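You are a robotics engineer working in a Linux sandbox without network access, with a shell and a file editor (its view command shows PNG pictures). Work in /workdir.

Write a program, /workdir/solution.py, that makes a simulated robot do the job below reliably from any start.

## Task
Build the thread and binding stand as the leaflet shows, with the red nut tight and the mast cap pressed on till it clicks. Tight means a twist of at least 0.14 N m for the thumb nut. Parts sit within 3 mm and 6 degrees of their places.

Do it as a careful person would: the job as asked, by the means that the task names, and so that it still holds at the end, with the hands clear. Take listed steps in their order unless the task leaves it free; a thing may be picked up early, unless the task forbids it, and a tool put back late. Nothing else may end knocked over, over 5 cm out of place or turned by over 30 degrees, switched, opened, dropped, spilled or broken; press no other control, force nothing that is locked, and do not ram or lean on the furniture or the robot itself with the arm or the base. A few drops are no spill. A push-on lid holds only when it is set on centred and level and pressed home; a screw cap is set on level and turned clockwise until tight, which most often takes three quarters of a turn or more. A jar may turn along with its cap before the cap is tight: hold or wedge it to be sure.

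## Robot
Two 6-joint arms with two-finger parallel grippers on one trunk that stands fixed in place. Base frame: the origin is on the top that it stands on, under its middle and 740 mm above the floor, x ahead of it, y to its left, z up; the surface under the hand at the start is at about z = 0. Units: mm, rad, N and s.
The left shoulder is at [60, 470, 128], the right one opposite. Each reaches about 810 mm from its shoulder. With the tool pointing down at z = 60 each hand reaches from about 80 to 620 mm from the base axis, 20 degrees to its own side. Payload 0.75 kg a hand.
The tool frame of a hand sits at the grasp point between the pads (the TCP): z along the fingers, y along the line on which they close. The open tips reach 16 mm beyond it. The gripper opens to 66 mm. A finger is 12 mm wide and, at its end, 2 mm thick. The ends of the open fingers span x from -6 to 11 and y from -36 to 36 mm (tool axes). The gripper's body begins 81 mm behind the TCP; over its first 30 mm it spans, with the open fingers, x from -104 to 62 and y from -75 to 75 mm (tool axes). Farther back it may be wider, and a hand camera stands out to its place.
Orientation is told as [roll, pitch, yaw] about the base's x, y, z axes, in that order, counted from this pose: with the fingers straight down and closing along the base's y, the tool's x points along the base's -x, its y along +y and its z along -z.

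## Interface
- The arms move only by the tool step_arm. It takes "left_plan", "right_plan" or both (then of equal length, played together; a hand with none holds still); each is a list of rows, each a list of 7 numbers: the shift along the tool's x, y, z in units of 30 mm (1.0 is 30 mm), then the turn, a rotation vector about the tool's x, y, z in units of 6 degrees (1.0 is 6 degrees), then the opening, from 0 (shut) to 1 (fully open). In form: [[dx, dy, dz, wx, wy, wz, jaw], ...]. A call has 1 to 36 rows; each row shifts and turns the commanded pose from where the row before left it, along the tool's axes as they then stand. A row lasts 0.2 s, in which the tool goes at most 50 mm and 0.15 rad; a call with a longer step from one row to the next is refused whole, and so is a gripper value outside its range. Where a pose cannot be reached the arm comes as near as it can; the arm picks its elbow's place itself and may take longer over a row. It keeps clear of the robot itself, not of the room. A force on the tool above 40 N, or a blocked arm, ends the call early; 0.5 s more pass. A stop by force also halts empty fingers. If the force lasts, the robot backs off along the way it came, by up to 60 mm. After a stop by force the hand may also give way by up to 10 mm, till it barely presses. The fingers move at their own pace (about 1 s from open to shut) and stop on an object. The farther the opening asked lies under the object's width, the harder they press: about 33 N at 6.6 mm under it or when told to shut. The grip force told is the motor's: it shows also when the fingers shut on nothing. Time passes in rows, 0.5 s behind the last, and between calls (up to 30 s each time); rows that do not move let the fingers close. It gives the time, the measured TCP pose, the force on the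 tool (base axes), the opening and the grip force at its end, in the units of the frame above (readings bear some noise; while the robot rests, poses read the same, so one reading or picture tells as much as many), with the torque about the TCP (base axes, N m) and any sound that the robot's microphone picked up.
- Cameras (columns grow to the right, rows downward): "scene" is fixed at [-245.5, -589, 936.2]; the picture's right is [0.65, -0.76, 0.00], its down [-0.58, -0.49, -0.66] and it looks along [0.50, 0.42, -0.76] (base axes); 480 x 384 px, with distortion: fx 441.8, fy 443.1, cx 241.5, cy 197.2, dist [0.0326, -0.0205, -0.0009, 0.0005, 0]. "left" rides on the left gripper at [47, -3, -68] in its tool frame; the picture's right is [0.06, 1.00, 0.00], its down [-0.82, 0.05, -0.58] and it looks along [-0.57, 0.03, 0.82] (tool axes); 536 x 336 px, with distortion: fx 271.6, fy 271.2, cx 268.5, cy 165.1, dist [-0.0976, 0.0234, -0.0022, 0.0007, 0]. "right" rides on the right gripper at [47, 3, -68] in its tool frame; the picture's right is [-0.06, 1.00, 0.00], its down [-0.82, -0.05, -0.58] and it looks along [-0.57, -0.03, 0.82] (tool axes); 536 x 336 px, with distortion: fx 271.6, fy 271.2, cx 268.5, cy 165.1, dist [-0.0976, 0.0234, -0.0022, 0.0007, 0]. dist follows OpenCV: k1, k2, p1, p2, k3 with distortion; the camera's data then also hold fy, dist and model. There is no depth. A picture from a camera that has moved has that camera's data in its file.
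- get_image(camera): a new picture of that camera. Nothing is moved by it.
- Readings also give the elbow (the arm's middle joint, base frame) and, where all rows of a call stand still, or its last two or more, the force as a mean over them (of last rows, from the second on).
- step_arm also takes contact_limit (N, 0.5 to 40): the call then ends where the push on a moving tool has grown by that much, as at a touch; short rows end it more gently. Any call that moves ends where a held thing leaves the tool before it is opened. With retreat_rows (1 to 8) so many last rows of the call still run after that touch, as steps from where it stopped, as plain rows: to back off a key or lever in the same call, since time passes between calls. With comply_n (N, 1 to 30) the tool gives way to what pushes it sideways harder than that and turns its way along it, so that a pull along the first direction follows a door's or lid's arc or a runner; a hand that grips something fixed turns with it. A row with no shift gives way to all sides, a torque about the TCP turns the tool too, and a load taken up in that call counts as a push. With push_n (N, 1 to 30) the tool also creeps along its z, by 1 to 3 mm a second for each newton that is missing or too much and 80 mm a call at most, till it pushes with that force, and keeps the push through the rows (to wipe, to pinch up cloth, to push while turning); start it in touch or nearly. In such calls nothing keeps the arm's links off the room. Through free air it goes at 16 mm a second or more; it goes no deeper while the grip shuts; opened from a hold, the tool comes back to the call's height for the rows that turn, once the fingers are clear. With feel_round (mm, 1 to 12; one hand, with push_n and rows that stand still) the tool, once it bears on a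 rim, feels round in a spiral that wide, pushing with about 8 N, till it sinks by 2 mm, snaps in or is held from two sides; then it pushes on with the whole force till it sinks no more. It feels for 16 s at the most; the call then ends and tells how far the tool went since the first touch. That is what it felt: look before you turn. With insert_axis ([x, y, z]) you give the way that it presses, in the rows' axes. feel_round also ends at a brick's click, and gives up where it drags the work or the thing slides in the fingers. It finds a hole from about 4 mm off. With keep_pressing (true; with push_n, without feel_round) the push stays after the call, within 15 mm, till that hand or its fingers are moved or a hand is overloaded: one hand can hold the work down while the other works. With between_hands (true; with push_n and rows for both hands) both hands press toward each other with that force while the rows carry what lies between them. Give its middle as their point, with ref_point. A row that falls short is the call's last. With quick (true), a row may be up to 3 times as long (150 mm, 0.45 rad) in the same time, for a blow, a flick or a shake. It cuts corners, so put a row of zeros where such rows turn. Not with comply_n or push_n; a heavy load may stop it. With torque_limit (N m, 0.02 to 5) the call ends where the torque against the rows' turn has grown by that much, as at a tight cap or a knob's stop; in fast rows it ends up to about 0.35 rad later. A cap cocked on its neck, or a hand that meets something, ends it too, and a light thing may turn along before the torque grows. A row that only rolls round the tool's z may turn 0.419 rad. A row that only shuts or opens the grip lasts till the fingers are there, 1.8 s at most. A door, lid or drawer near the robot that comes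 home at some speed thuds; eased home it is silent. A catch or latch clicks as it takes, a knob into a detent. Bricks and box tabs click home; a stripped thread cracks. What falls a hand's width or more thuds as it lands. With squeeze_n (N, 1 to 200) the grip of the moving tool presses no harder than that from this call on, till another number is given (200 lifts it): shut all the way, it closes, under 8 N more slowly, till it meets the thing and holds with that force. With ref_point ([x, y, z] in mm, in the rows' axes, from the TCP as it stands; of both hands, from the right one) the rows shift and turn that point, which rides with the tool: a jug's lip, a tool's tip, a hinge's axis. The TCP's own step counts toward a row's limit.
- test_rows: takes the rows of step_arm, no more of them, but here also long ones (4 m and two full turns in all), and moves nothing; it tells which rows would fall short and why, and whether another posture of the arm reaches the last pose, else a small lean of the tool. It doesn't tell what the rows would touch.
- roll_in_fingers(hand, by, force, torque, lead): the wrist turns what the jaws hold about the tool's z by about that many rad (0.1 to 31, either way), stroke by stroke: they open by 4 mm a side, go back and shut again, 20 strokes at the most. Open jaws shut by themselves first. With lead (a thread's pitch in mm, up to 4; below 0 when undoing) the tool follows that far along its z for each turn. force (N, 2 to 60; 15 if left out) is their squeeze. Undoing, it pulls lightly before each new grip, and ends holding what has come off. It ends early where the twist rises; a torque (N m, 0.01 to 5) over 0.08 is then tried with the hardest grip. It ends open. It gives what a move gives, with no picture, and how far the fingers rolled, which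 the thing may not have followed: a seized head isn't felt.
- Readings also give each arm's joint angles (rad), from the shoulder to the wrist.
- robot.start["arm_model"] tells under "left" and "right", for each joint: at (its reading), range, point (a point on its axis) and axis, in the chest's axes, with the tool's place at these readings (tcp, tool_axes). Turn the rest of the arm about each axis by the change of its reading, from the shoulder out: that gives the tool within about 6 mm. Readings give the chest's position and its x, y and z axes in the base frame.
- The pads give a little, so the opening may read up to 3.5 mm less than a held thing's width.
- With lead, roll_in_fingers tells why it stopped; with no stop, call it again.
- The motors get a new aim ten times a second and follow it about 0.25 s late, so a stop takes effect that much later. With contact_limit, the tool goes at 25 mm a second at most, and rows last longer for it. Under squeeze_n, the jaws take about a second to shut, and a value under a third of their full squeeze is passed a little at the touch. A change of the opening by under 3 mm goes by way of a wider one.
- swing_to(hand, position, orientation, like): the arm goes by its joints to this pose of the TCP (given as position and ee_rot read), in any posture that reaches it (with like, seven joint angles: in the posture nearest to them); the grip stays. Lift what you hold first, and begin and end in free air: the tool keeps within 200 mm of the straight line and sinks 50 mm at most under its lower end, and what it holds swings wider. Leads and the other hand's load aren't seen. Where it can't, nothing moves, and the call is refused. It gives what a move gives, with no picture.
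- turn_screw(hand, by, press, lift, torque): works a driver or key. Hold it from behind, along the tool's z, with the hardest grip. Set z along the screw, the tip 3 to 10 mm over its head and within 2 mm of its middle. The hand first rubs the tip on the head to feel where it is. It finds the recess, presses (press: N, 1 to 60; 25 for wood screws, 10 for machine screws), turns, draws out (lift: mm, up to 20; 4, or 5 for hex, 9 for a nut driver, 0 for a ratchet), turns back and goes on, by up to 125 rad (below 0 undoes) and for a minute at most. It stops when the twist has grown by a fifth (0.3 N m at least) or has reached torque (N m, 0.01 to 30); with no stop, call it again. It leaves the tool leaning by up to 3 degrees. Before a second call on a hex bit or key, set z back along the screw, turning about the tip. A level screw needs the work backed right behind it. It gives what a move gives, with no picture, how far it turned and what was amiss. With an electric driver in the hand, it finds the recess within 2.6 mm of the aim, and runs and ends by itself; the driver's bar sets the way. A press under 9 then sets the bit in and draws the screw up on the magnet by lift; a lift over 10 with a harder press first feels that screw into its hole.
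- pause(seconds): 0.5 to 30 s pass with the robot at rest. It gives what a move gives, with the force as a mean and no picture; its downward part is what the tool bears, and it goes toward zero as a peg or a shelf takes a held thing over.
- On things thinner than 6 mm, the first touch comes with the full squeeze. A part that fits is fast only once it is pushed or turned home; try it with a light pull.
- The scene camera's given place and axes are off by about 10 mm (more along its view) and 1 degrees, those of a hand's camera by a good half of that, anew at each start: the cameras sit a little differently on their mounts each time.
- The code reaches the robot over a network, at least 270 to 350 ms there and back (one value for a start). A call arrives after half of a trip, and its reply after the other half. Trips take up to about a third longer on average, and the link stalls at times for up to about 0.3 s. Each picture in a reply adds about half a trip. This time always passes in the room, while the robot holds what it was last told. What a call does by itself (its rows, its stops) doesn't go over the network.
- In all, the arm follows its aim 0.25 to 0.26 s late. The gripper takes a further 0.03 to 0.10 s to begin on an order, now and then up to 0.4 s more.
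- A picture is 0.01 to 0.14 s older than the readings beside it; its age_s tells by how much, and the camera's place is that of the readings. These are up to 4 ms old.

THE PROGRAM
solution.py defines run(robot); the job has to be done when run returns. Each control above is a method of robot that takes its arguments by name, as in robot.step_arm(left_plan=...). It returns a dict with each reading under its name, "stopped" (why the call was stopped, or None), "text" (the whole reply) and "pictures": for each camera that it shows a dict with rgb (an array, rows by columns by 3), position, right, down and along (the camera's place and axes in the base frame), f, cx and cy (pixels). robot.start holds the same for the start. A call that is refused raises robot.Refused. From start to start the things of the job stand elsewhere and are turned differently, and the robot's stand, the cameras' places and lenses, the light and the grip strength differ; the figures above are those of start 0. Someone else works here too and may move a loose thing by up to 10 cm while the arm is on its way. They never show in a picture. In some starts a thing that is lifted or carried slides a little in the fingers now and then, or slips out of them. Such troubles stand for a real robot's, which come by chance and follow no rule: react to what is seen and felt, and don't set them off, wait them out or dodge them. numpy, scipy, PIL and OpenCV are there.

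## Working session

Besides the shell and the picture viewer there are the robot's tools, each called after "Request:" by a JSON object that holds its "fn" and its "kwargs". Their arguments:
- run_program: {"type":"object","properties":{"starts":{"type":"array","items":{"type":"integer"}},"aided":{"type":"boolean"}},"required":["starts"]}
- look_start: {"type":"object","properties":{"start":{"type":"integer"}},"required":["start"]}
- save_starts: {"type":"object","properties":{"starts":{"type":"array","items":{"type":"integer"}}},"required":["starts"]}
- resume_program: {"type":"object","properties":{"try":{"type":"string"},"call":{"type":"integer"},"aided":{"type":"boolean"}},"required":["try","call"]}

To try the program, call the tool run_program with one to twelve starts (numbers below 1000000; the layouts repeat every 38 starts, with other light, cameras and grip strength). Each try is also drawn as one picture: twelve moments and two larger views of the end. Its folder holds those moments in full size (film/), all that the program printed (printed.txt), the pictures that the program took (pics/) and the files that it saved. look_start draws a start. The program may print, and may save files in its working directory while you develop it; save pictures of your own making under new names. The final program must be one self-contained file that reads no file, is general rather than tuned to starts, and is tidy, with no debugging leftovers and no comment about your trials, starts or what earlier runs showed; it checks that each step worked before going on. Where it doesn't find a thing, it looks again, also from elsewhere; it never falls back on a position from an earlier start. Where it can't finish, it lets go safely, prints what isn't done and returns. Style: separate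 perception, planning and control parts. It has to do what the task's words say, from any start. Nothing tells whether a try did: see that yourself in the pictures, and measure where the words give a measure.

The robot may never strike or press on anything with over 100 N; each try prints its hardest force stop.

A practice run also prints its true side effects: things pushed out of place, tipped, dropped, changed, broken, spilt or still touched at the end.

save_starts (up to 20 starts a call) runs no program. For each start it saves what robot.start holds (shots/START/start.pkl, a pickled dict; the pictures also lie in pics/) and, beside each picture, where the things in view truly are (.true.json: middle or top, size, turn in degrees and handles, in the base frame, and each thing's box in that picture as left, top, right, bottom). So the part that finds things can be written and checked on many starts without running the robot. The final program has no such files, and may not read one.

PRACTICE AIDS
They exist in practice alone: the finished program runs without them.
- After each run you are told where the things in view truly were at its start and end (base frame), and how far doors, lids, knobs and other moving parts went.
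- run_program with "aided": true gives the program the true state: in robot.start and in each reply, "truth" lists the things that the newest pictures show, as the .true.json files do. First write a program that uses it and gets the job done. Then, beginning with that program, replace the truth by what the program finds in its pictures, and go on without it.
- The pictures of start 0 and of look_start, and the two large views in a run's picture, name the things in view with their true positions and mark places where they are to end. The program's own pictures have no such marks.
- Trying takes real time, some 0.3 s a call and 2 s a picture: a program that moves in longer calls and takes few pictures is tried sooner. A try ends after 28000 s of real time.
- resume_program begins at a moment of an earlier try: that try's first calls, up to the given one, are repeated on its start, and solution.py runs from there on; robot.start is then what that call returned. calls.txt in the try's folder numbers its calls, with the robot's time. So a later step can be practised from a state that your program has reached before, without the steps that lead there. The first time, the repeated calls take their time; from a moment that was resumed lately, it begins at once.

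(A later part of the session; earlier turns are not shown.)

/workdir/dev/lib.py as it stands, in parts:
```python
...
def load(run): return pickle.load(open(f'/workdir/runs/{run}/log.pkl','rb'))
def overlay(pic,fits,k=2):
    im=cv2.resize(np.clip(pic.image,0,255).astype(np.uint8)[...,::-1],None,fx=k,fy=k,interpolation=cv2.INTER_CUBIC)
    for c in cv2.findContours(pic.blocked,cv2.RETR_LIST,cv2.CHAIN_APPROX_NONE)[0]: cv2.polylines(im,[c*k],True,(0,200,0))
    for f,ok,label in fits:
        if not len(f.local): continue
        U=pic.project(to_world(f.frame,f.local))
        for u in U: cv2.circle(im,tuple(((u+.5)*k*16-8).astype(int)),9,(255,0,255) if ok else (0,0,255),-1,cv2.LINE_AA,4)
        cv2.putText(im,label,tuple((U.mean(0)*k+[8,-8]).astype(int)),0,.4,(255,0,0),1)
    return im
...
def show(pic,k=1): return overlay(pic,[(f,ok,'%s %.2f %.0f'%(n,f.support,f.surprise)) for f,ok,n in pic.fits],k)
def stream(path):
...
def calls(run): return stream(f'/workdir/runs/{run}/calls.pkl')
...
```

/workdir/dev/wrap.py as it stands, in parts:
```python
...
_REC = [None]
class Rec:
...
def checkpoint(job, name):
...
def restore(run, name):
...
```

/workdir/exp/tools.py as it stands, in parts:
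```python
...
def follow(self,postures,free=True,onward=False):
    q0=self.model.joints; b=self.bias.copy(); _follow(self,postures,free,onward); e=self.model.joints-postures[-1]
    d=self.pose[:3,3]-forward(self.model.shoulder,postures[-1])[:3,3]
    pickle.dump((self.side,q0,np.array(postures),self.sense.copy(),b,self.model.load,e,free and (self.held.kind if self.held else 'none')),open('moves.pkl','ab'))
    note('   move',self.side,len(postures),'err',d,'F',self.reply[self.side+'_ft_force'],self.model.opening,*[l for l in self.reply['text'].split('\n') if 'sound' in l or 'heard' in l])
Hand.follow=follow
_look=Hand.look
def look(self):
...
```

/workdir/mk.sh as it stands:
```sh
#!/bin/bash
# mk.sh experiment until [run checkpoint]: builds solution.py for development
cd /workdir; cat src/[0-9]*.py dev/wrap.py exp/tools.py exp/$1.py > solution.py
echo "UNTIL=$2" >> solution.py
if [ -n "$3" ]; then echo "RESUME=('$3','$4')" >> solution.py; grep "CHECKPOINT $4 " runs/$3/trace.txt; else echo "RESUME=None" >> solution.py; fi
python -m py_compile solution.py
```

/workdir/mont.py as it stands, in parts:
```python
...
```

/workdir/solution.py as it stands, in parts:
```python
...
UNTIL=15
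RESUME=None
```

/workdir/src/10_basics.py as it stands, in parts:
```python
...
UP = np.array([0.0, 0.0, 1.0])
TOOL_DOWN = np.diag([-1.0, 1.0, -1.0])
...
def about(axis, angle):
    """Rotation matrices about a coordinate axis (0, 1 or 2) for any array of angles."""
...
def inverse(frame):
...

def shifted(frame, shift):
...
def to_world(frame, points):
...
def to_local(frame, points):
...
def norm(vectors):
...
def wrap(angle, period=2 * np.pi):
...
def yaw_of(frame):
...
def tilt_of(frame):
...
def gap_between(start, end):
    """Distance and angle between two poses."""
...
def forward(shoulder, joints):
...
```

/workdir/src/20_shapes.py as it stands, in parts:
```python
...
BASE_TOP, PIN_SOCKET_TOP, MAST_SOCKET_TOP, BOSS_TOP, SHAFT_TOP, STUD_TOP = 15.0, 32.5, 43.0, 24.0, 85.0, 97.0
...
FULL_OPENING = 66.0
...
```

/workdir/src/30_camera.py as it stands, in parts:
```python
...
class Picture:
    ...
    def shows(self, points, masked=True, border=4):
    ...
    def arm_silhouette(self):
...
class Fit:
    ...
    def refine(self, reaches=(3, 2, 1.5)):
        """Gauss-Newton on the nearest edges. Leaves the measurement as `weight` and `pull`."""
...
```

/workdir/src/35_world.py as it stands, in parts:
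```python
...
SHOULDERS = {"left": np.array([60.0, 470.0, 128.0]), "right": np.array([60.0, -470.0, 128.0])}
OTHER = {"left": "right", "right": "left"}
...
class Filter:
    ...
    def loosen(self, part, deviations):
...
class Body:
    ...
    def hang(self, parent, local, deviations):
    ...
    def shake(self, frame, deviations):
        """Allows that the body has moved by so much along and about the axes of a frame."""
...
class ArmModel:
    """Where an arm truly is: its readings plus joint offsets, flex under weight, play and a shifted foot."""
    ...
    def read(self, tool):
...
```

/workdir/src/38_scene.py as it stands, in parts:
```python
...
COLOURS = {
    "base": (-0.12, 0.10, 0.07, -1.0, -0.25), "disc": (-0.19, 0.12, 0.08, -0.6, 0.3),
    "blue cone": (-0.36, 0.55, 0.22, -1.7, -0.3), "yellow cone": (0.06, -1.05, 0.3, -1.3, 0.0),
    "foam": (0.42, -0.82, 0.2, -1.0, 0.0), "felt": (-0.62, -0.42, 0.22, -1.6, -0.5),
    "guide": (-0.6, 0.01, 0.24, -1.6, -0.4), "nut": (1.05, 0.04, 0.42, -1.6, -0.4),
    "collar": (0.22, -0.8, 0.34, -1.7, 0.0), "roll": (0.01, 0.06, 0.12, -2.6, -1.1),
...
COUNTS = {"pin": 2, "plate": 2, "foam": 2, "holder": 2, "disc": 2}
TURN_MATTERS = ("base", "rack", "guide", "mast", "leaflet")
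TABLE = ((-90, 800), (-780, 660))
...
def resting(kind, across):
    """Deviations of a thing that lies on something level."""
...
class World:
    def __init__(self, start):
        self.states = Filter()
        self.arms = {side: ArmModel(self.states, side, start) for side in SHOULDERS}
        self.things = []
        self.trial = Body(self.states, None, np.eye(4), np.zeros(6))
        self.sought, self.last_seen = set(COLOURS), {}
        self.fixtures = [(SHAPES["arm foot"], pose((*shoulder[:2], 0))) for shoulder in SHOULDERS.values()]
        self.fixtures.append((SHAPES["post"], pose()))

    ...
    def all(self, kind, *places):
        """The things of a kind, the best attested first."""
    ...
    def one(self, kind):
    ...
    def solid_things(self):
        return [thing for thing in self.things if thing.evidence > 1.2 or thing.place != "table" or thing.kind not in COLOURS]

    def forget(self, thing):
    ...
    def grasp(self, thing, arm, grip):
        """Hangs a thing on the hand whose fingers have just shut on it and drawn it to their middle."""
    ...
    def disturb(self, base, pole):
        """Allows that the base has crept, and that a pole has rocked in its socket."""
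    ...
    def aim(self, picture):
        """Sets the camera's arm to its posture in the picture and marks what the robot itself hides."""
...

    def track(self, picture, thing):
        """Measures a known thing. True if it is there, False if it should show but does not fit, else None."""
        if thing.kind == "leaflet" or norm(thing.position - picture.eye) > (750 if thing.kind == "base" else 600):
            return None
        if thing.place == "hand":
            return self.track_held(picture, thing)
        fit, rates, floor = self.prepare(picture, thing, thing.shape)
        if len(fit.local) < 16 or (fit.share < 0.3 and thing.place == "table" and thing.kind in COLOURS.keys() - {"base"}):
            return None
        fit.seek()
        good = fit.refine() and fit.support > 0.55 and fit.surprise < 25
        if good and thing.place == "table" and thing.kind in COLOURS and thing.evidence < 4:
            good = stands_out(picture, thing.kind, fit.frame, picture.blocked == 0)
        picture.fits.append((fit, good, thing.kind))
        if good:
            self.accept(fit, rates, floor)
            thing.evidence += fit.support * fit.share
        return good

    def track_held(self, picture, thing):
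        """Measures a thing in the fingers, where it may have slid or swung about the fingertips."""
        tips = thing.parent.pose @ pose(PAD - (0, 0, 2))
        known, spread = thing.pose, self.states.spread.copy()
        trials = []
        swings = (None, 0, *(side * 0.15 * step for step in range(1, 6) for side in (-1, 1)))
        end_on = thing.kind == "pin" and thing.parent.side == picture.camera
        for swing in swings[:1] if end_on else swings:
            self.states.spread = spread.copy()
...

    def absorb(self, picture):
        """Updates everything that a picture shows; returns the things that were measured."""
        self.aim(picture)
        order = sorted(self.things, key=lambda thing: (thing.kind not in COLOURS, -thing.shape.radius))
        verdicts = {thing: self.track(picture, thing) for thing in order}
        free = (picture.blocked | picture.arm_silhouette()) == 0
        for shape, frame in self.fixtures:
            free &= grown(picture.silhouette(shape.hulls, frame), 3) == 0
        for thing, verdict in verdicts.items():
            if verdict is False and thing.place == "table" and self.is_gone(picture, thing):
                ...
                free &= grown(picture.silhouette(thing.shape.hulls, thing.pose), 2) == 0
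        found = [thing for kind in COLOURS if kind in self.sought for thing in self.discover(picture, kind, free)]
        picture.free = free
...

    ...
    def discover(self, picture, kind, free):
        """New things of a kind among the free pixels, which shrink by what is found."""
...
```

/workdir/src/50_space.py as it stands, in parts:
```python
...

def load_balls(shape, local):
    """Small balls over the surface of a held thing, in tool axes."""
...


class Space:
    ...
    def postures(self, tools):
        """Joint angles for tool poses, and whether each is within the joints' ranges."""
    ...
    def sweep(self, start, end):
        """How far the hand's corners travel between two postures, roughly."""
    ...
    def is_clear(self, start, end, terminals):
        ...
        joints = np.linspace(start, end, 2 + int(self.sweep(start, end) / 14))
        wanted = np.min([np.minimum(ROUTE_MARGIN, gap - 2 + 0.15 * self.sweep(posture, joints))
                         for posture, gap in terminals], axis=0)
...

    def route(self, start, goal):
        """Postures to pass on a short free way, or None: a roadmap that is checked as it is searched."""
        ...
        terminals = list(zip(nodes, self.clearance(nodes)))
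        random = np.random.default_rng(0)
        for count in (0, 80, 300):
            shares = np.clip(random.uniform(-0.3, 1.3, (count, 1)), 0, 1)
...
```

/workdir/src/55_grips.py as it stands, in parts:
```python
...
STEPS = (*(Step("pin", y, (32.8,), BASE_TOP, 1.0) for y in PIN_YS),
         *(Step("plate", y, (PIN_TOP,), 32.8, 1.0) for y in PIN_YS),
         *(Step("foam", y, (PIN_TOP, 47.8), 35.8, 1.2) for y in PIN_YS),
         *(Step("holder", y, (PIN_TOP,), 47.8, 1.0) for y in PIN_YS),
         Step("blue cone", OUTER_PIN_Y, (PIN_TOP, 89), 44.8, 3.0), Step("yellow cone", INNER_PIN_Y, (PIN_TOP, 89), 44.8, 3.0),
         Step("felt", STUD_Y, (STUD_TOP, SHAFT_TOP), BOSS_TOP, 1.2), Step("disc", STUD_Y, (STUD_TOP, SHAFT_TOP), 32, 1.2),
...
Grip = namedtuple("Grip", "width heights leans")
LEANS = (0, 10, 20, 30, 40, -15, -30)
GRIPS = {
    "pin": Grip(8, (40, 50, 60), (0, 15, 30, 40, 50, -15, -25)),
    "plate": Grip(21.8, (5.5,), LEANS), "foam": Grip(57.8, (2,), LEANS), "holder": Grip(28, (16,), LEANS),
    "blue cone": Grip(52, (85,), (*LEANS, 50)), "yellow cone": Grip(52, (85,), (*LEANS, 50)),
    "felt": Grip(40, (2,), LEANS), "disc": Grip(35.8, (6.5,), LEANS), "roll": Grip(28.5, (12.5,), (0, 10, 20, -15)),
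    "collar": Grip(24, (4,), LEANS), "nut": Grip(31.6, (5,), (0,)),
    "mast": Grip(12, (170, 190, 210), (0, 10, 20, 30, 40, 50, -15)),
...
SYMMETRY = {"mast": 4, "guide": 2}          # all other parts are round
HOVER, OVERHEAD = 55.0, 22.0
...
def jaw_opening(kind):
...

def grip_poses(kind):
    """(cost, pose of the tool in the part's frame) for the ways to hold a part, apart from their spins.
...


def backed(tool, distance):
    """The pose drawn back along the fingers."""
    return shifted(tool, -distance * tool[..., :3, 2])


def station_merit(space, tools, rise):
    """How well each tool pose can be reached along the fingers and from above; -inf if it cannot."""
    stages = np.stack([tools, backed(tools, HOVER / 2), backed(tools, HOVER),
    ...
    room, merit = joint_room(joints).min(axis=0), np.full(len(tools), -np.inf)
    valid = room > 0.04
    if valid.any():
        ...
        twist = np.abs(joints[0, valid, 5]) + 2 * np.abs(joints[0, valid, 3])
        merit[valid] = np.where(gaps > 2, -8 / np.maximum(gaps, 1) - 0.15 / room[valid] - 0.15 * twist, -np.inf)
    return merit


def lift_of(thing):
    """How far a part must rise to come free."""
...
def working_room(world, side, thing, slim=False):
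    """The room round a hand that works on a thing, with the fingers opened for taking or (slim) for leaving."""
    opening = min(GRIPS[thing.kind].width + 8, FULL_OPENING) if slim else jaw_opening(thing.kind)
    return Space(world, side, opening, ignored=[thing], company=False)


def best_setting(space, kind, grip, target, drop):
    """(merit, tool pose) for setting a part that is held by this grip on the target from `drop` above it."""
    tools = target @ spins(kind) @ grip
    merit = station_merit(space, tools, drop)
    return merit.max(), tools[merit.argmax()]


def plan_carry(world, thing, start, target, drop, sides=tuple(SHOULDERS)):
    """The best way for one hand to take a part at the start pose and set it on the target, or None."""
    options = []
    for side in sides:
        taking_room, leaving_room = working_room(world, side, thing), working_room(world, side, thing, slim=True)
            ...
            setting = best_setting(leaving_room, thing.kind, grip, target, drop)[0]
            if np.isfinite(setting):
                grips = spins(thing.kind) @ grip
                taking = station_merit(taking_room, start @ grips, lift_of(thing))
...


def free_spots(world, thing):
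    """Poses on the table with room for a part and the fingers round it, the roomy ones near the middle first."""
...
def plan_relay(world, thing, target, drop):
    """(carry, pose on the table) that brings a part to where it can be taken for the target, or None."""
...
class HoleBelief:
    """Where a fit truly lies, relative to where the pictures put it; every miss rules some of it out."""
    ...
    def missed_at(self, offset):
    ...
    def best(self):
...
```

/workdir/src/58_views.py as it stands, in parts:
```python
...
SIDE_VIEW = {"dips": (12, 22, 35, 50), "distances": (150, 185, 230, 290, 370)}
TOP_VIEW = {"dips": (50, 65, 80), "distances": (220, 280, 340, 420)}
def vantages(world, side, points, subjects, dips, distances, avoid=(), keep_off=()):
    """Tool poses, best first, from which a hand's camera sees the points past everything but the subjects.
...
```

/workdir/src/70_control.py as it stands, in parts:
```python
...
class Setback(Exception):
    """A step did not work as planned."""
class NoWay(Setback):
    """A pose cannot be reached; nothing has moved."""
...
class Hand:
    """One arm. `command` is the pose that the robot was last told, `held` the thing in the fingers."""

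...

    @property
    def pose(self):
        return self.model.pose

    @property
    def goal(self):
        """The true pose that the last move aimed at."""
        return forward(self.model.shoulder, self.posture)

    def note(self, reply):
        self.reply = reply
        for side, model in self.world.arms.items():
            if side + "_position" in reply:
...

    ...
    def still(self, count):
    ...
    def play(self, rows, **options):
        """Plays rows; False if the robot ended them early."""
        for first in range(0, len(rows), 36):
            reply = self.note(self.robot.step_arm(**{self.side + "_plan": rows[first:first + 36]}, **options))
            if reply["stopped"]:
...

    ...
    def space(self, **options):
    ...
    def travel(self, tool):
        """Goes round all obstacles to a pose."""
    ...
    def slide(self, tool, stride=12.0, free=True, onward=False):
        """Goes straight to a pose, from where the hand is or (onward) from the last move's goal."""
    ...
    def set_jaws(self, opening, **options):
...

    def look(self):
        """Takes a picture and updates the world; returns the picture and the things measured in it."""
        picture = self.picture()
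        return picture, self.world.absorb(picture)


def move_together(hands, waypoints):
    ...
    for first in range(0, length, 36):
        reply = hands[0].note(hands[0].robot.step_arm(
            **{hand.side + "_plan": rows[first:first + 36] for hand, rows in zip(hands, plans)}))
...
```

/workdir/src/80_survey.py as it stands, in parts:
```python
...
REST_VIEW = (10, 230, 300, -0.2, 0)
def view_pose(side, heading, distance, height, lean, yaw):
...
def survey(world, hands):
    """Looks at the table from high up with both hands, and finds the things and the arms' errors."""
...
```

```bash
cd /workdir && ls runs/*/moves.pkl; cat > t.py <<'E'
exec(open('/workdir/dev/lib.py').read())
np.set_printoptions(precision=1,formatter={'float':lambda x:'%6.1f'%x})
for run in ('017_start0',):
    for i,(side,q0,P,sense,b,load,e,free) in enumerate(stream(f'runs/{run}/moves.pkl')):
        if side=='left' and i<48: print(i,'%5s'%free,'dq',(P[-1]-q0)*1e3,'s',sense[:5],'tot',((e+b)*1e3)[:5],'e',e[:5]*1e3)
print(load)
E
python t.py
```

```text
runs/012_start0/moves.pkl
runs/013_start0/moves.pkl
runs/014_start0/moves.pkl
runs/015_start0/moves.pkl
runs/016_start0/moves.pkl
runs/017_start0/moves.pkl
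runs/017_start1/moves.pkl
0  none dq [  -0.0  -67.9 -136.7    0.0  204.6    0.0] s [  -0.0   -1.0   -1.0    0.0    1.0] tot [   0.5  -22.7   -7.3    3.6   -1.1] e [   0.5  -22.7   -7.3    3.6   -1.1]
1  none dq [  -0.4 -534.1  629.4   -3.8   18.7  938.3] s [  -1.0   -1.0    1.0    1.0    1.0] tot [   6.0  -18.6   -3.2    1.3   -5.5] e [   5.9   -8.6    0.4    0.6   -5.0]
5  none dq [  65.1  930.6 -745.3   15.8  -86.6  198.4] s [   1.0    1.0   -1.0    1.0   -1.0] tot [   6.2    4.7  -19.3   -0.0   10.0] e [   4.9   19.0  -15.9   -0.9   13.0]
6  none dq [  -1.9  -34.9  160.4   -2.0 -145.2    1.1] s [   0.0   -1.0    1.0    0.0   -1.0] tot [   3.2   -1.3  -12.6    2.4    8.0] e [  -0.5    3.5   -1.3    2.0    4.6]
7  none dq [   2.1    3.3   54.1   -1.5  -64.5    0.1] s [   1.0    0.7    1.0   -0.7   -1.0] tot [   1.5   -7.4    1.8    1.4   -8.2] e [  -2.1   -4.3   13.8    0.6  -14.0]
8  none dq [   2.2   -2.7  -54.3   -0.6   61.5   -1.7] s [   1.0   -0.7   -1.0   -1.0    1.0] tot [   0.9   -2.0    0.5   -2.5   -7.2] e [  -2.3    1.9    5.6   -3.4   -6.0]
9  none dq [   2.2    5.1   34.9    3.4  -41.5    1.5] s [   1.0    1.0    1.0    0.7   -1.0] tot [   0.9    3.4   -4.6   -3.7   -0.0] e [  -1.9    6.9   -2.4   -4.0    4.2]
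10  none dq [   2.0  -13.9  -38.1    4.0   43.3   -0.5] s [   1.0   -1.0   -1.0    1.0    1.0] tot [   0.7    2.2  -13.4    2.9    5.6] e [  -1.7    2.3   -9.9    3.4    7.7]
11  none dq [   1.6    4.7   50.4   -3.4  -55.2    2.0] s [   1.0    1.0    1.0   -0.7   -1.0] tot [   0.3   -3.9   13.0    0.7  -13.9] e [  -1.7   -5.0   21.5    0.5  -15.7]
12  none dq [   1.8   -2.0  -61.9   -0.5   63.2    2.9] s [   1.0    0.0   -1.0   -1.0    1.0] tot [   0.5    2.8   -2.8   -0.7   -1.8] e [  -1.2    4.2   -4.4   -0.9    4.3]
13  none dq [   1.1    2.8   44.9    0.9  -51.8    1.3] s [   1.0    1.0    1.0   -0.5   -1.0] tot [   1.6    1.9   -5.3   -4.9    2.1] e [   0.1    2.5   -4.6   -5.0    6.0]
14 False dq [   0.0   -8.0 -152.1    0.0  160.0   -1.3] s [   1.0    0.2   -1.0   -0.5    1.0] tot [   2.4   -0.7    0.5   -3.4   -5.3] e [   0.9   -0.7    3.5   -2.4   -4.4]
15   pin dq [-125.6 -469.7  807.4    6.0 -341.4 -133.3] s [  -1.0   -1.0    1.0    1.0   -1.0] tot [   1.6    4.3   -5.6   -0.7   -4.6] e [   0.1    4.4   -2.6    0.2   -3.7]
16   pin dq [   2.9   -1.2   22.3   -1.4  -24.6    3.3] s [   0.4   -1.0    1.0    0.3   -1.0] tot [   0.5   -0.6   -7.1   -0.8   -0.1] e [  -1.1   -2.7   -2.8    0.0    2.7]
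19   pin dq [  -3.1   21.9   18.0    5.1  -49.3   -4.7] s [  -1.0    1.0    1.0    1.0   -1.0] tot [   4.0    4.6   -4.5   -3.9   -1.3] e [   2.7    3.0    1.2   -3.0    0.2]
20 False dq [  -2.7  -15.7  -23.5    3.1   34.9   -3.5] s [  -1.0   -1.0   -1.0    1.0    1.0] tot [   3.4   -0.8   -6.3    4.3   -2.5] e [   1.6   -3.8   -1.2    6.6   -1.2]
21   pin dq [  -1.5   16.5   23.5   -6.5  -33.8    0.2] s [  -1.0    1.0    1.0   -1.0   -1.0] tot [   2.4   -3.4    5.7   -2.7   -9.6] e [   0.6   -6.4   10.8   -0.4   -8.2]
22 False dq [  -0.6   10.1   -4.9    0.4   -1.3    0.8] s [  -1.0    1.0    1.0   -1.0   -1.0] tot [   1.8   -3.7   -0.2   -2.6    1.7] e [  -0.2   -3.5   -0.5   -0.0    7.2]
23 False dq [   0.2    5.8    4.0    0.0  -13.0    3.6] s [  -1.0    1.0    1.0   -1.0   -1.0] tot [   1.7   -5.6   -3.9   -2.6    7.4] e [  -0.3   -5.5   -4.2   -0.0   12.8]
24 False dq [  -0.1  -10.7  -31.0    0.8   42.9   -0.1] s [  -1.0   -1.0   -1.0   -0.6    1.0] tot [   1.2   -5.6    4.9   -3.8   -7.9] e [  -0.7   -5.4    4.6   -1.2   -2.4]
25   pin dq [   0.8   18.1   17.8    1.3  -32.6    0.2] s [  -0.6    1.0    1.0    0.1   -1.0] tot [  -0.2   -0.1    0.2   -3.4   -4.6] e [  -2.2    0.1   -0.1   -0.9    0.8]
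26 False dq [   2.2  -12.7  -22.2    0.8   34.2    2.1] s [   0.5   -1.0   -1.0    0.5    1.0] tot [   1.3   -0.7   -9.0    0.4    6.4] e [  -0.2   -0.6   -9.3    3.1   11.4]
27   pin dq [   0.2   13.3   31.6   -3.0  -46.5    0.8] s [   0.6    1.0    1.0   -1.0   -1.0] tot [   1.3    1.2   -6.9   -3.6    4.5] e [  -0.2    1.3   -7.1   -0.8    9.6]
28 False dq [   0.2    4.3   15.8    0.9  -23.9   -0.6] s [   0.6    1.0    1.0   -1.0   -1.0] tot [   1.4   -2.3  -10.8   -4.1    6.8] e [  -0.1   -2.9   -7.5   -1.2    7.1]
29 False dq [   0.1    5.2   10.9    1.2  -12.8   -2.6] s [   0.6    1.0    1.0   -1.0   -1.0] tot [   1.4   -4.1  -15.1   -4.2   10.9] e [  -0.1   -4.6  -11.8   -1.3   11.1]
30 False dq [  -0.9  -24.2  -10.3    3.9   30.5   -1.9] s [   0.1   -1.0   -1.0    1.0    1.0] tot [   2.2    2.9   -8.9   -1.9    3.7] e [   0.7    2.4   -5.6    1.0    4.0]
31   pin dq [  -0.7   10.4   27.9   -0.9  -39.0   -0.7] s [  -0.2    1.0    1.0    0.5   -1.0] tot [   2.8   -0.2    2.1   -1.6   -4.1] e [   1.3   -0.8    5.4    1.2   -3.8]
32 False dq [  -1.3  -12.0  -27.7   -1.3   38.9   -0.6] s [  -0.9   -1.0   -1.0   -0.2    1.0] tot [   3.2    3.0  -10.1   -1.7    5.3] e [   1.5    2.8   -9.5    0.9    7.4]
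33   pin dq [  -1.5    9.9   31.8   -0.8  -42.5   -1.5] s [  -1.0    1.0    1.0   -0.6   -1.0] tot [   1.3    3.0   -4.8   -1.5   -1.9] e [  -0.5    2.8   -4.2    1.1    0.3]
34 False dq [   0.5    1.1   10.3   -1.1  -10.3    2.4] s [  -1.0    1.0    1.0   -0.6   -1.0] tot [   0.4   -0.2   -6.2   -1.4   -0.8] e [  -1.2   -1.8   -3.5    1.0    1.2]
35 False dq [   1.2    4.1    7.0   -1.0   -7.0    4.3] s [  -1.0    1.0    1.0   -0.6   -1.0] tot [   0.4   -2.2   -9.7   -1.5    2.7] e [  -1.3   -3.8   -7.0    0.9    4.8]
36 False dq [  -3.2  -46.0   24.6   11.3  -13.8   -7.1] s [  -1.0   -1.0    1.0    1.0   -1.0] tot [   2.9   -0.9   -5.4    1.9    2.9] e [   1.2   -2.5   -2.7    4.3    4.9]
37   pin dq [  -1.3   15.9   24.6   -3.7  -40.2   -0.9] s [  -1.0    1.0    1.0   -0.9   -1.0] tot [   0.5    2.9   -3.8    1.3   -0.2] e [  -1.2    1.3   -1.1    3.7    1.8]
38 False dq [   1.2    2.5    6.8   -3.6  -11.3    5.8] s [  -1.0    1.0    1.0   -0.8   -1.0] tot [   0.8    2.3   -1.4   -1.2   -2.1] e [  -0.6    0.1    1.9    0.5   -1.0]
39 False dq [   0.6    2.3    1.5   -0.4   -4.8    4.3] s [  -1.0    1.0    1.0   -0.8   -1.0] tot [   0.5    4.1   -6.7   -0.1    4.4] e [  -1.0    1.9   -3.4    1.6    5.5]
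40 False dq [   1.0    1.2    7.6   -1.5  -12.8    3.9] s [  -1.0    1.0    1.0   -0.7   -1.0] tot [   0.3    2.3   -5.0   -0.1    2.4] e [  -1.1    0.1   -1.7    1.5    3.5]
41 False dq [   1.1   10.6   15.5   -1.3  -28.0    2.8] s [  -1.0    1.0    1.0   -0.6   -1.0] tot [   0.3   -1.5    3.2    0.1   -5.9] e [  -1.1   -3.7    6.4    1.8   -4.8]
42 False dq [   1.1    8.2   -1.1   -1.7   -5.1    4.9] s [  -1.0    1.0    1.0   -0.6   -1.0] tot [   0.8    0.5   -1.3    0.2    0.5] e [  -0.7   -1.7    2.0    1.9    1.7]
43 False dq [   0.7    4.4    1.0   -1.8   -7.4    4.6] s [  -1.0    1.0    1.0   -0.5   -1.0] tot [   0.6   -2.8   -2.9    0.1    1.4] e [  -0.8   -5.0    0.4    1.8    2.5]
44 False dq [   0.8    7.7    2.6   -1.7   -8.3    4.7] s [  -1.0    1.0    1.0   -0.5   -1.0] tot [   0.2   -5.4   -5.3    0.0    4.4] e [  -1.2   -7.6   -2.0    1.7    5.5]
45 False dq [  -2.7  -74.8  -80.8   -1.4  155.6    1.2] s [  -1.0   -1.0   -1.0   -1.0    1.0] tot [   4.5   -3.8    3.1   -2.8   -5.4] e [   3.1   -6.0    6.4   -1.1   -4.3]
47  none dq [ 845.4 -538.7   59.3  -22.5  759.2   -3.5] s [   1.0   -1.0    1.0   -1.0    1.0] tot [  -0.7    7.2   -4.0    0.6   -8.8] e [  -2.1    5.0   -0.8    2.2   -7.7]
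[   0.0    3.1    3.5   -0.0   -0.1    0.0]
```

```bash
cd /workdir && python - <<'E'
p='src/38_scene.py'; s=open(p).read()
s=s.replace('''thing.evidence > 1.2 or thing.place != "table" or thing.kind not in COLOURS]''','''thing.evidence > 0.7 or thing.place != "table" or thing.kind not in COLOURS]''')
s=s.replace('''    def track(self, picture, thing):''','''    def track(self, picture, thing, least=0.55):''')
s=s.replace('''good = fit.refine() and fit.support > 0.55 and fit.surprise < 25''','''good = fit.refine() and fit.support > least and fit.surprise < 25''')
s=s.replace('''    def track_held(self''','''    def regain(self, picture, thing):
        """Tries again on a thing that did not fit, allowing that it was nudged and that the arm is further off."""
        spread, root = self.states.spread.copy(), thing.parent or thing
        self.states.loosen(root.part, resting(root.kind, 5))
        self.states.loosen(self.arms[picture.camera].play, 1.5 * ArmModel.PLAY)
        if thing.kind in POLES:
            thing.shake(thing.pose, [0, 0, 0, 0.015, 0.015, 0])
        good = self.track(picture, thing, 0.68)
        if not good:
            self.states.spread = spread
        return bool(good)

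    def track_held(self''')
old=s[s.index('    def absorb(self'):s.index('        free = (picture.blocked | picture.arm_silhouette())')]
new='''    def absorb(self, picture, subjects=()):
        """Updates everything that a picture shows, the plainest things first; returns those that were measured."""
        def plainness(thing):
            share = picture.shows(to_world(thing.pose, np.vstack(thing.shape.hulls))).mean()
            return (thing.place != "hand", thing.kind not in POLES,
                    share ** 1.5 * thing.shape.radius / norm(thing.position - picture.eye))

        self.aim(picture)
        verdicts = {}
        for thing in sorted(self.things, key=plainness, reverse=True):
            verdicts[thing] = self.track(picture, thing)
            if verdicts[thing] is False and thing in subjects and thing.place != "hand":
                verdicts[thing] = self.regain(picture, thing)
'''
s=s.replace(old,new)
s=s.replace('''TURN_MATTERS = ''','''POLES = ("pin", "mast")
TURN_MATTERS = ''')
s=s.replace('''        self.sought, self.last_seen = set(COLOURS), {}''','''        self.last_seen = {}''')
s=s.replace('''for kind in COLOURS if kind in self.sought for thing in self.discover(picture, kind, free)]''','''for kind in COLOURS for thing in self.discover(picture, kind, free)]''')
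open(p,'w').write(s)

p='src/50_space.py'; s=open(p).read()
s=s.replace('gap - 2 + 0.15 * self.sweep(posture, joints))','gap - 2 + 0.15 * np.maximum(self.sweep(posture, joints) - 50, 0))')
s=s.replace('''        random = np.random.default_rng(0)
''','''        exits = [shifted(backed(tool, back), rise * UP) for tool in forward(self.shoulder, nodes)
                 for back, rise in ((0, 30), (0, 70), (35, 0), (75, 0), (30, 40))]
        joints, valid = self.postures(np.array(exits))
        nodes, random = np.vstack([nodes, joints[valid]]), np.random.default_rng(0)
''')
s=s.replace('''def load_balls(''','''def backed(tool, distance):
    """The pose drawn back along the fingers."""
    return shifted(tool, -distance * tool[..., :3, 2])


def load_balls(''')
open(p,'w').write(s)

p='src/55_grips.py'; s=open(p).read()
s=s.replace('''def backed(tool, distance):
    """The pose drawn back along the fingers."""
    return shifted(tool, -distance * tool[..., :3, 2])


''','')
s=s.replace('"nut": Grip(31.6, (5,), (0,))','"nut": Grip(31.6, (5,), LEANS)')
s=s.replace('''def plan_carry(world, thing, start, target, drop, sides=tuple(SHOULDERS)):
    """The best way for one hand to take a part at the start pose and set it on the target, or None."""
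    options = []
    for side in sides:''','''def plan_carry(world, thing, start, target, drop):
    """The best way for one hand to take a part at the start pose and set it on the target, or None.
    The nut goes onto its stud in an upright hand, which can then turn it."""
    options, upright = [], thing.kind == "nut" and target[2, 3] > BASE_TOP
    for side in SHOULDERS:''')
s=s.replace('''            if np.isfinite(setting):
''','''            if np.isfinite(setting) and not (upright and grip[2, 2] > -0.999):
''')
open(p,'w').write(s)

p='src/70_control.py'; s=open(p).read()
s=s.replace('''    def look(self):
        """Takes a picture and updates the world; returns the picture and the things measured in it."""
        picture = self.picture()
        return picture, self.world.absorb(picture)''','''    def look(self, *subjects):
        """Takes a picture and updates the world; returns the things measured in it."""
        return self.world.absorb(self.picture(), subjects)

    def go_to_one_of(self, tools):
        """Travels to the first of these poses to which there is a way; False if there is none."""
        for tool in tools[:3]:
            with suppress(NoWay):
                self.travel(tool)
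                return True
        return False''')
s=s.replace('''    def note(self, reply):
        self.reply = reply
''','''    @property
    def upthrust(self):
        """The upward force that the motors report; on the way down, friction accounts for some of it."""
        return self.reply[self.side + "_ft_force"][2]

    def take_in(self, reply):
        self.reply = reply
''').replace('self.note(','self.take_in(').replace('hands[0].note(','hands[0].take_in(')
open(p,'w').write(s)
E
cat > src/85_skills.py <<'E'


# ======================================================================================
# Control 3: taking, carrying and letting go
# ======================================================================================

SINKING_DRAG = 3.0      # N of upthrust that the joints' friction feigns


def holding_pose(hand, frame):
    """The tool pose that gives the held part this pose, with the least spin."""
    thing = hand.held
    spin = yaw_of(inverse(frame) @ thing.pose)
    if thing.kind in SYMMETRY:
        spin -= wrap(spin, 2 * np.pi / SYMMETRY[thing.kind])
    return frame @ pose(rotation=about(2, spin)) @ inverse(thing.local)


def check_hold(hand):
    """Raises a setback if the fingers have shut on nothing."""
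    thing = hand.held
    if hand.model.opening < 0.6 * GRIPS[thing.kind].width - 1.5:
        hand.world.forget(thing)
        hand.held = None
        raise Setback(f"the {thing.kind} is not in the fingers")


def sink(hand, depths, bearing):
    """Goes on down to each depth in turn; False as soon as something bears the hand with so many newtons."""
    start = hand.goal
    for depth in depths:
        hand.slide(shifted(start, -depth * UP), 6, free=False, onward=True)
        if hand.upthrust > SINKING_DRAG + bearing:
            return False
    return True


def take(hand, thing, grip):
    """Grips a part where the camera confirms it, and lifts it free."""
    world, lift = hand.world, lift_of(thing)
    hand.jaw = jaw_opening(thing.kind) / FULL_OPENING
    hand.travel(backed(thing.pose @ grip, HOVER))
    seen = hand.look(thing, thing.parent)
    if thing in seen or thing.parent in seen:
        if not np.isfinite(station_merit(working_room(world, hand.side, thing), (thing.pose @ grip)[None], lift, 0)[0]):
            raise Setback(f"there is no room to take the {thing.kind} that way")
        hand.slide(backed(thing.pose @ grip, 20))
        hand.look(thing)
    if thing not in world.things or (thing not in seen and thing.parent not in seen):
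        world.forget(thing)
        raise Setback(f"the {thing.kind} is not where it was")
    leeway = np.array([1.5, 2.0, 5.0] if thing.kind in POLES else [2.0, 3.0, 1.8])
    for attempt in range(4):
        if attempt:
            hand.slide(backed(thing.pose @ grip, 16), 8)
        hand.slide(thing.pose @ grip, 5)
        if (np.abs(to_local(thing.pose @ grip, hand.pose[:3, 3])) < leeway + 0.3 * attempt).all():
            break
    hand.set_jaws(0)
    world.grasp(thing, hand.model, grip)
    hand.held = thing
    check_hold(hand)
    hand.slide(shifted(hand.pose, lift * UP), 8, free=False)
    check_hold(hand)
    hand.look()


def bring_over(hand, target, drop):
    """Carries the held part to `drop` above a target pose; returns the tool pose at the target."""
    thing = hand.held
    merit, tool = best_setting(working_room(hand.world, hand.side, thing, slim=True), thing.kind, inverse(thing.local), target, drop, 0)
    if not np.isfinite(merit):
        raise NoWay(f"the {thing.kind} cannot be set down there as it is held")
    hand.travel(shifted(tool, drop * UP))
    check_hold(hand)
    hand.look()
    return tool


def let_go(hand):
    """Opens the fingers and draws the hand back."""
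    thing, hand.held = hand.held, None
    hand.set_jaws(leaving_opening(thing.kind))
    hand.slide(backed(hand.pose, HOVER), 10, free=False)


def set_on_table(hand, spot):
    thing = hand.held
    bring_over(hand, spot, OVERHEAD)
    hand.slide(holding_pose(hand, shifted(spot, 4 * UP)), 5)
    sink(hand, np.arange(3, 14, 1.6), 2.5)
    thing.hang(None, pose(thing.position * (1, 1, 0), about(2, yaw_of(thing.pose))), resting(thing.kind, 2))
    thing.place = "table"
    let_go(hand)
    hand.look(thing)


# ======================================================================================
# Control 4: fitting a part onto the stand
# ======================================================================================

class Seat:
    """The axis that a step's part goes onto; it follows the pin or mast that stands there."""

    def __init__(self, world, step):
        self.step, self.base = step, world.one("base")
        self.pole = next((thing for thing in world.things if thing.place == "stand"
                          and thing.kind in POLES and abs(thing.local[1, 3] - step.y) < 10), None)

    def at(self, height):
        if self.pole:
            return self.pole.pose @ pose((0, 0, height - BASE_TOP))
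        return self.base.pose @ pose((0, self.step.y, height))

    def offset(self, thing):
        """Where a part's underside is: off the axis (x, y) and its height."""
        return to_local(self.at(0), thing.position)

    @property
    def drop(self):
        return self.step.gates[0] - self.step.seat + OVERHEAD


class Fitting:
    """One hand threads its part onto a seat while the other hand's camera watches from the side."""

    def __init__(self, hand, watcher, seat):
        self.hand, self.watcher, self.seat, self.step = hand, watcher, seat, seat.step
        self.world, self.thing = hand.world, hand.held
        self.sights, self.stations = [], []

    @property
    def height(self):
        return self.seat.offset(self.thing)[2]

    def watch_from_new_side(self):
        """Moves the watcher to where it sees the seat from a direction not used lately."""
        heights = np.linspace(max(self.step.seat + 5, self.step.gates[0] - 60), self.step.gates[0] + 20, 6)
        points = to_world(self.seat.at(0), heights[:, None] * UP)
        subjects = [thing for thing in self.world.things if norm((thing.position - points[0])[:2]) < 8]
        self.watcher.jaw = 1.0
        if self.watcher.go_to_one_of(vantages(self.world, self.watcher.side, points, subjects + [self.seat.base],
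                                              avoid=self.sights[-2:], keep_off=self.stations, **SIDE_VIEW)):
            sight = (points[0] - self.watcher.model.camera.position) * (1, 1, 0)
            self.sights.append(sight / norm(sight))
        return self.observe()

    def observe(self):
        self.world.disturb(self.seat.base, self.seat.pole)
        return self.watcher.look(self.seat.base, self.seat.pole)

    def pose_at(self, height, offset=(0, 0)):
        return holding_pose(self.hand, self.seat.at(height) @ pose((*offset, 0)))

    def line_up(self):
        """Holds the part over the seat and measures both from two sides."""
        tool = bring_over(self.hand, self.seat.at(self.step.seat), self.seat.drop)
        self.stations = [tool, backed(tool, HOVER)]
        self.hand.slide(self.pose_at(self.step.gates[0] + 14), 6)
        for _ in range(2):
            self.watch_from_new_side()
            note('lined', self.seat.offset(self.thing) - (0, 0, self.step.gates[0]), (inverse(self.seat.at(0)) @ self.thing.pose)[:2, 2] * 57)

    def hover_at(self, height, offset, run_up, free):
        """Comes down to a height with a run-up, again if the joints stuck and left the part off its aim."""
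        for attempt in range(3 if free else 1):
            if attempt or self.height < height + run_up - 4:
                self.hand.slide(self.pose_at(height + run_up, offset), 7, free=False)
            self.hand.slide(self.pose_at(height, offset), 4, free)
            miss = self.seat.offset(self.thing) - (*offset, height)
            if norm(miss[:2]) < self.step.slack + 0.2 * attempt and abs(miss[2]) < 2:
                break

    def lower(self, end):
        """Lowers the part, in short steps wherever it may catch, till something bears it or it is past the end."""
        top, first = self.height, self.step.gates[0]
        if top > first - 3:
            if not sink(self.hand, top - first + np.arange(0.5, 6, 1.6), 2.5):
                return
        top = height = self.height
        depths = []
        while height > end:
            height -= np.clip(min(abs(height - mark) for mark in (*self.step.gates[1:], self.step.seat) if mark < height + 9) - 1, 2.5, 14)
            depths.append(top - height)
        sink(self.hand, depths, 4.5)

    def thread(self):
        """Pecks lightly wherever the part catches, till it is down on its seat."""
        step = self.step
        beliefs = {gate: HoleBelief(step.slack) for gate in step.gates}
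        catch = step.gates[0]
        for attempt in range(30):
            outside = catch == step.gates[0]
            self.hover_at(catch + 2.5, beliefs[catch].best() if catch in beliefs else (0, 0), 12 if outside else 6, outside)
            self.lower(step.seat + 6 if step.kind == "roll" else step.seat - 7)
            check_hold(self.hand)
            self.observe()
            note('down', step.kind, self.seat.offset(self.thing), (inverse(self.seat.at(0)) @ self.thing.pose)[:2, 2] * 57, self.hand.upthrust)
            if self.height < step.seat + (7.5 if step.kind == "roll" else 2.5):
                return
            catch = next((gate for gate in step.gates if abs(self.height - gate) < 3), min(self.height, step.gates[0]))
            if catch in beliefs:
                beliefs[catch].missed_at(self.seat.offset(self.thing)[:2])
            if attempt % 5 == 4:
                self.hand.slide(self.pose_at(catch + (14 if catch == step.gates[0] else 6)), 7, free=False)
                self.watch_from_new_side()
        raise Setback(f"the {step.kind} does not slip on")

    def leave(self):
        """Lets go, and checks that the part sits on its seat."""
        thing, seat = self.thing, self.seat
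        spin = yaw_of(inverse(seat.base.pose) @ thing.pose)
        spin = wrap(spin, 2 * np.pi / SYMMETRY[thing.kind]) if thing.kind in SYMMETRY else 0.0
        local = pose(to_local(seat.base.pose, seat.at(self.step.seat)[:3, 3]), about(2, spin))
        thing.hang(seat.base, local, [0.3, 0.3, 0.2 if thing.kind in POLES else 1.0, 0.012, 0.012, 0.03])
        thing.place = "stand"
        let_go(self.hand)
        seen = self.observe()
        note('placed', thing.kind, thing in seen, thing.local[:3, 3], thing.local[:2, 2] * 57)

    def carry_out(self):
        self.line_up()
        self.thread()
        self.leave()
E
cat > src/90_job.py <<'E'


# ======================================================================================
# The job
# ======================================================================================

class Job:
    ATTEMPTS = 8

    def __init__(self, robot):
        self.world = World(robot.start)
        self.hands = {side: Hand(robot, self.world, side) for side in SHOULDERS}
        self.done = 0

    def rest(self, hand):
        tool = view_pose(hand.side, *REST_VIEW)
        if gap_between(hand.pose, tool)[0] > 30:
            hand.travel(tool)

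    def candidates(self, kind):
        things = [thing for thing in self.world.all(kind, "table", "rack") if thing.evidence > 1.2 or thing.place == "rack"]
        return things[:COUNTS.get(kind, 1)]

    def look_at(self, spot, avoid=()):
        """Looks down at a spot on the table with the nearer hand that can; returns the direction of its sight."""
        points = np.array([(x, y, 15) for x in (-50, 0, 50) for y in (-50, 0, 50)]) + spot * (1, 1, 0)
        for side in sorted(SHOULDERS, key=lambda side: norm(SHOULDERS[side] - spot)):
            hand = self.hands[side]
            self.rest(self.hands[OTHER[side]])
            hand.jaw = 1.0
            if hand.go_to_one_of(vantages(self.world, side, points, (), avoid=avoid, **TOP_VIEW)):
                hand.look()
                sight = (spot - hand.model.camera.position) * (1, 1, 0)
                return [sight / norm(sight)]
        return []

    def search(self, kind):
        """Looks for a part round where it was last seen, then all over the table; checks each find from a second side."""
        centre = self.world.last_seen.get(kind, np.array([300.0, 0, 0]))
        grid = [np.array([x, y, 0.0]) for x in (110, 330, 550) for y in range(-620, 600, 190)]
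        checked = []
        for spot in [None, centre, *sorted(grid, key=lambda spot: norm(spot - centre))]:
            sights = [] if spot is None else self.look_at(spot)
            for thing in self.world.all(kind, "table"):
                if thing not in checked and not self.candidates(kind):
                    checked.append(thing)
                    self.look_at(thing.position, sights)
            if self.candidates(kind):
                return
        raise Setback(f"no {kind} is found")

    def fetch(self, seat):
        """Takes a part for the seat, by way of the table if one hand cannot do it; returns the hand."""
        world, target, kind = self.world, seat.at(seat.step.seat), seat.step.kind
        if not self.candidates(kind):
            self.search(kind)
        things = self.candidates(kind)
        carries = [plan_carry(world, thing, thing.pose, target, seat.drop) for thing in things]
        carry, spot = max(filter(None, carries), key=lambda option: option.merit, default=None), None
        if not carry:
            relay = next(filter(None, (plan_relay(world, thing, target, seat.drop) for thing in things)), None)
            if not relay:
                raise Setback(f"the {kind} is out of reach")
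            carry, spot = relay
        note('carry', carry.side, carry.merit, carry.thing.position, carry.grip[2, 3], tilt_of(carry.grip @ pose(rotation=TOOL_DOWN)) * 57, spot is not None and spot[:2, 3])
        hand = self.hands[carry.side]
        self.rest(self.hands[OTHER[carry.side]])
        take(hand, carry.thing, carry.grip)
        if spot is None:
            return hand
        set_on_table(hand, spot)
        return self.fetch(seat)

    def mount(self, step):
        seat = Seat(self.world, step)
        hand = next((hand for hand in self.hands.values() if hand.held), None) or self.fetch(seat)
        watcher = self.hands[OTHER[hand.side]]
        self.rest(watcher)
        Fitting(hand, watcher, seat).carry_out()

    def put_aside(self, hand):
        for spot in free_spots(self.world, hand.held):
            with suppress(NoWay):
                return set_on_table(hand, spot)

    def recover(self, step):
        """Frees the hands after a setback; a part is put down to be taken anew, only a pole stays in the hand."""
        seat = Seat(self.world, step)
        for hand in self.hands.values():
            if hand.held:
                hand.play(hand.still(4))
                check_hold(hand)
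                offset = seat.offset(hand.held)
                if norm(offset[:2]) < 15 and offset[2] < step.gates[0] + 10:
                    hand.slide(holding_pose(hand, seat.at(step.gates[0] + OVERHEAD)), 6, free=False)
                if hand.held.kind not in POLES:
                    self.rest(self.hands[OTHER[hand.side]])
                    self.put_aside(hand)

    def carry_out(self, step):
        for _ in range(self.ATTEMPTS):
            try:
                return self.mount(step)
            except Setback as setback:
                trouble = setback
                note('SETBACK', setback)
            try:
                self.recover(step)
            except Setback as setback:
                note('SETBACK in recovery', setback)
        raise trouble
E
python - <<'E'
p='/workdir/src/55_grips.py'; s=open(p).read()
s=s.replace('''def station_merit(space, tools, rise):
    """How well each tool pose can be reached along the fingers and from above; -inf if it cannot."""''','''def station_merit(space, tools, rise, reserve=1.0):
    """How well each tool pose can be reached along the fingers and from above; -inf if it cannot.
    Plans keep a reserve of room, which may be used up when they are carried out."""''')
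s=s.replace('valid = room > 0.04','valid = room > 0.01 + 0.04 * reserve')
s=s.replace('np.where(gaps > 2, -8','np.where(gaps > 2.5 * reserve, -8')
s=s.replace('''def best_setting(space, kind, grip, target, drop):''','''def best_setting(space, kind, grip, target, drop, reserve=1.0):''')
s=s.replace('merit = station_merit(space, tools, drop)\n','merit = station_merit(space, tools, drop, reserve)\n')
s=s.replace('''    opening = min(GRIPS[thing.kind].width + 8, FULL_OPENING) if slim else jaw_opening(thing.kind)
''','''    opening = leaving_opening(thing.kind) if slim else jaw_opening(thing.kind)
''')
s=s.replace('''def grip_poses(kind):''','''def leaving_opening(kind):
    return min(GRIPS[kind].width + (6 if kind == "roll" else 10), FULL_OPENING)


def grip_poses(kind):''')
open(p,'w').write(s)
p='/workdir/exp/tools.py'; s=open(p).read()
old=s[s.index('_look=Hand.look'):s.index('def overlay')]
new='''def look(self,*subjects):
    p=self.picture(); seen=self.world.absorb(p,subjects); n=_REC[0].n
    cv2.imwrite('o_%03d.jpg'%n,show(p,2)); held=[(t.kind,t.local[:3,3],t.local[:2,2]*57) for t in self.world.things if t.place=='hand']
    note('   look',self.side,len(seen),'failed',[k for f,ok,k in p.fits if not ok and k[:3]!='new'],[k for f,ok,k in p.fits if ok and k[:3]=='new'],*(held[0] if held else ()))
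    return seen
Hand.look=look
_ti=Hand.take_in
def take_in(self,r):
    odd=[l for l in r['text'].split('\\n') if l.split(':')[0] not in r and l.strip()]
    if odd or r['stopped']: note('  TEXT',r['stopped'],'|'.join(odd)[:500])
    return _ti(self,r)
Hand.take_in=take_in
'''
s=s.replace(old,new).replace(",*[l for l in self.reply['text'].split('\\n') if 'sound' in l or 'heard' in l])",")")
open(p,'w').write(s)
E
cat > exp/e7.py <<'E'
def run(robot):
    robot=Rec(robot)
    if RESUME: job=restore(*RESUME)
    else:
        job=Job(robot); survey(job.world,list(job.hands.values())); checkpoint(job,'0')
    while job.done<UNTIL:
        note('=====',job.done,STEPS[job.done].kind); job.carry_out(STEPS[job.done]); job.done+=1; checkpoint(job,str(job.done))
E
cat > t.py <<'E'
exec(open('/workdir/dev/lib.py').read()); exec(open('/workdir/dev/wrap.py').read())
note=print
for n,nm,k,r in calls('017_start0'):
    if n in (3,53,54): print(nm,r['text'],r.keys())
job=restore('017_start0','3')
w=job.world
seat=Seat(w,STEPS[3]); th=job.candidates('plate')[0]
c=plan_carry(w,th,th.pose,seat.at(seat.step.seat),seat.drop)
h=job.hands['left']; sp=h.space()
goal,valid=sp.postures(backed(th.pose@c.grip,HOVER))
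t0=time.time();print(sp.route(h.model.joints,goal),time.time()-t0)
E
python t.py
```

```text
swing_to time_s: 6.1
left_position: [225.9, 244.6, 320.2]
left_ee_rot: [0.0, 0.096, -0.944]
left_ft_force: [-1.3, 4.2, -2.1]
left_ft_torque: [-0.15, -0.09, -0.01]
left_opening: 65.8
left_gripper_force: 0.0
left_joint angles: [0.937, -0.159, 0.0, 1.442, 0.0, 1.957, -0.009]
left_elbow: [66.0, 463.4, 432.7]
right_position: [396.1, -469.2, 207.9]
right_ee_rot: [-0.002, 0.014, 0.0]
right_ft_force: [-2.9, -0.2, -1.6]
right_ft_torque: [0.04, -0.17, 0.01]
right_opening: 66.2
right_gripper_force: 0.1
right_joint angles: [0.003, -0.066, 0.0, 1.716, -0.002, 1.506, 0.002]
right_elbow: [100.1, -467.7, 432.9]
chest position: [0.0, -0.2, 127.9]
chest axes: [[1.0, 0.0, 0.0], [0.0, 1.0, 0.0], [0.0, 0.0, 1.0]] dict_keys(['stopped', 'text', 'time_s', 'left_position', 'left_ee_rot', 'left_ft_force', 'left_ft_torque', 'left_opening', 'left_gripper_force', 'left_joint angles', 'left_elbow', 'right_position', 'right_ee_rot', 'right_ft_force', 'right_ft_torque', 'right_opening', 'right_gripper_force', 'right_joint angles', 'right_elbow', 'chest position', 'chest axes', 'pictures'])
step_arm time_s: 108.1
left_position: [407.9, 38.7, 109.5]
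left_ee_rot: [0.003, 0.014, -1.091]
left_ft_force: [-5.5, 7.2, -4.5]
left_ft_torque: [-0.15, -0.2, 0.01]
left_opening: 6.9
left_gripper_force: 33.0
left_joint angles: [0.894, 0.805, 0.0, 0.714, -0.005, 1.637, -0.199]
left_elbow: [224.0, 269.0, 290.5]
right_position: [283.5, -428.6, 299.6]
right_ee_rot: [0.026, 0.251, 0.208]
right_ft_force: [2.8, 1.0, -0.3]
right_ft_torque: [-0.03, -0.1, 0.0]
right_opening: 65.9
right_gripper_force: 0.0
right_joint angles: [0.168, -0.251, 0.0, 1.623, 0.017, 2.023, -0.031]
right_elbow: [43.2, -474.9, 435.1]
left joints allow a turn about the tool's z of: [2.793, -3.142]
chest position: [0.0, -0.2, 127.9]
chest axes: [[1.0, 0.0, 0.0], [0.0, 1.0, 0.0], [0.0, 0.0, 1.0]] dict_keys(['stopped', 'text', 'time_s', 'left_position', 'left_ee_rot', 'left_ft_force', 'left_ft_torque', 'left_opening', 'left_gripper_force', 'left_joint angles', 'left_elbow', 'right_position', 'right_ee_rot', 'right_ft_force', 'right_ft_torque', 'right_opening', 'right_gripper_force', 'right_joint angles', 'right_elbow', "left joints allow a turn about the tool's z of", 'chest position', 'chest axes', 'pictures'])
get_image taken dict_keys(['stopped', 'text', 'taken', 'pictures'])
[[-1.02  0.32  1.43 -0.    1.4   0.04]
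 [-1.4  -0.54  2.6   0.02  0.91 -0.1 ]] 0.04162430763244629
```

```bash
cd /workdir && sed -i "s/job.hands\['left'\].note/job.hands['left'].take_in/" t.py; ./mk.sh e7 15
```

```text
(no output)
```

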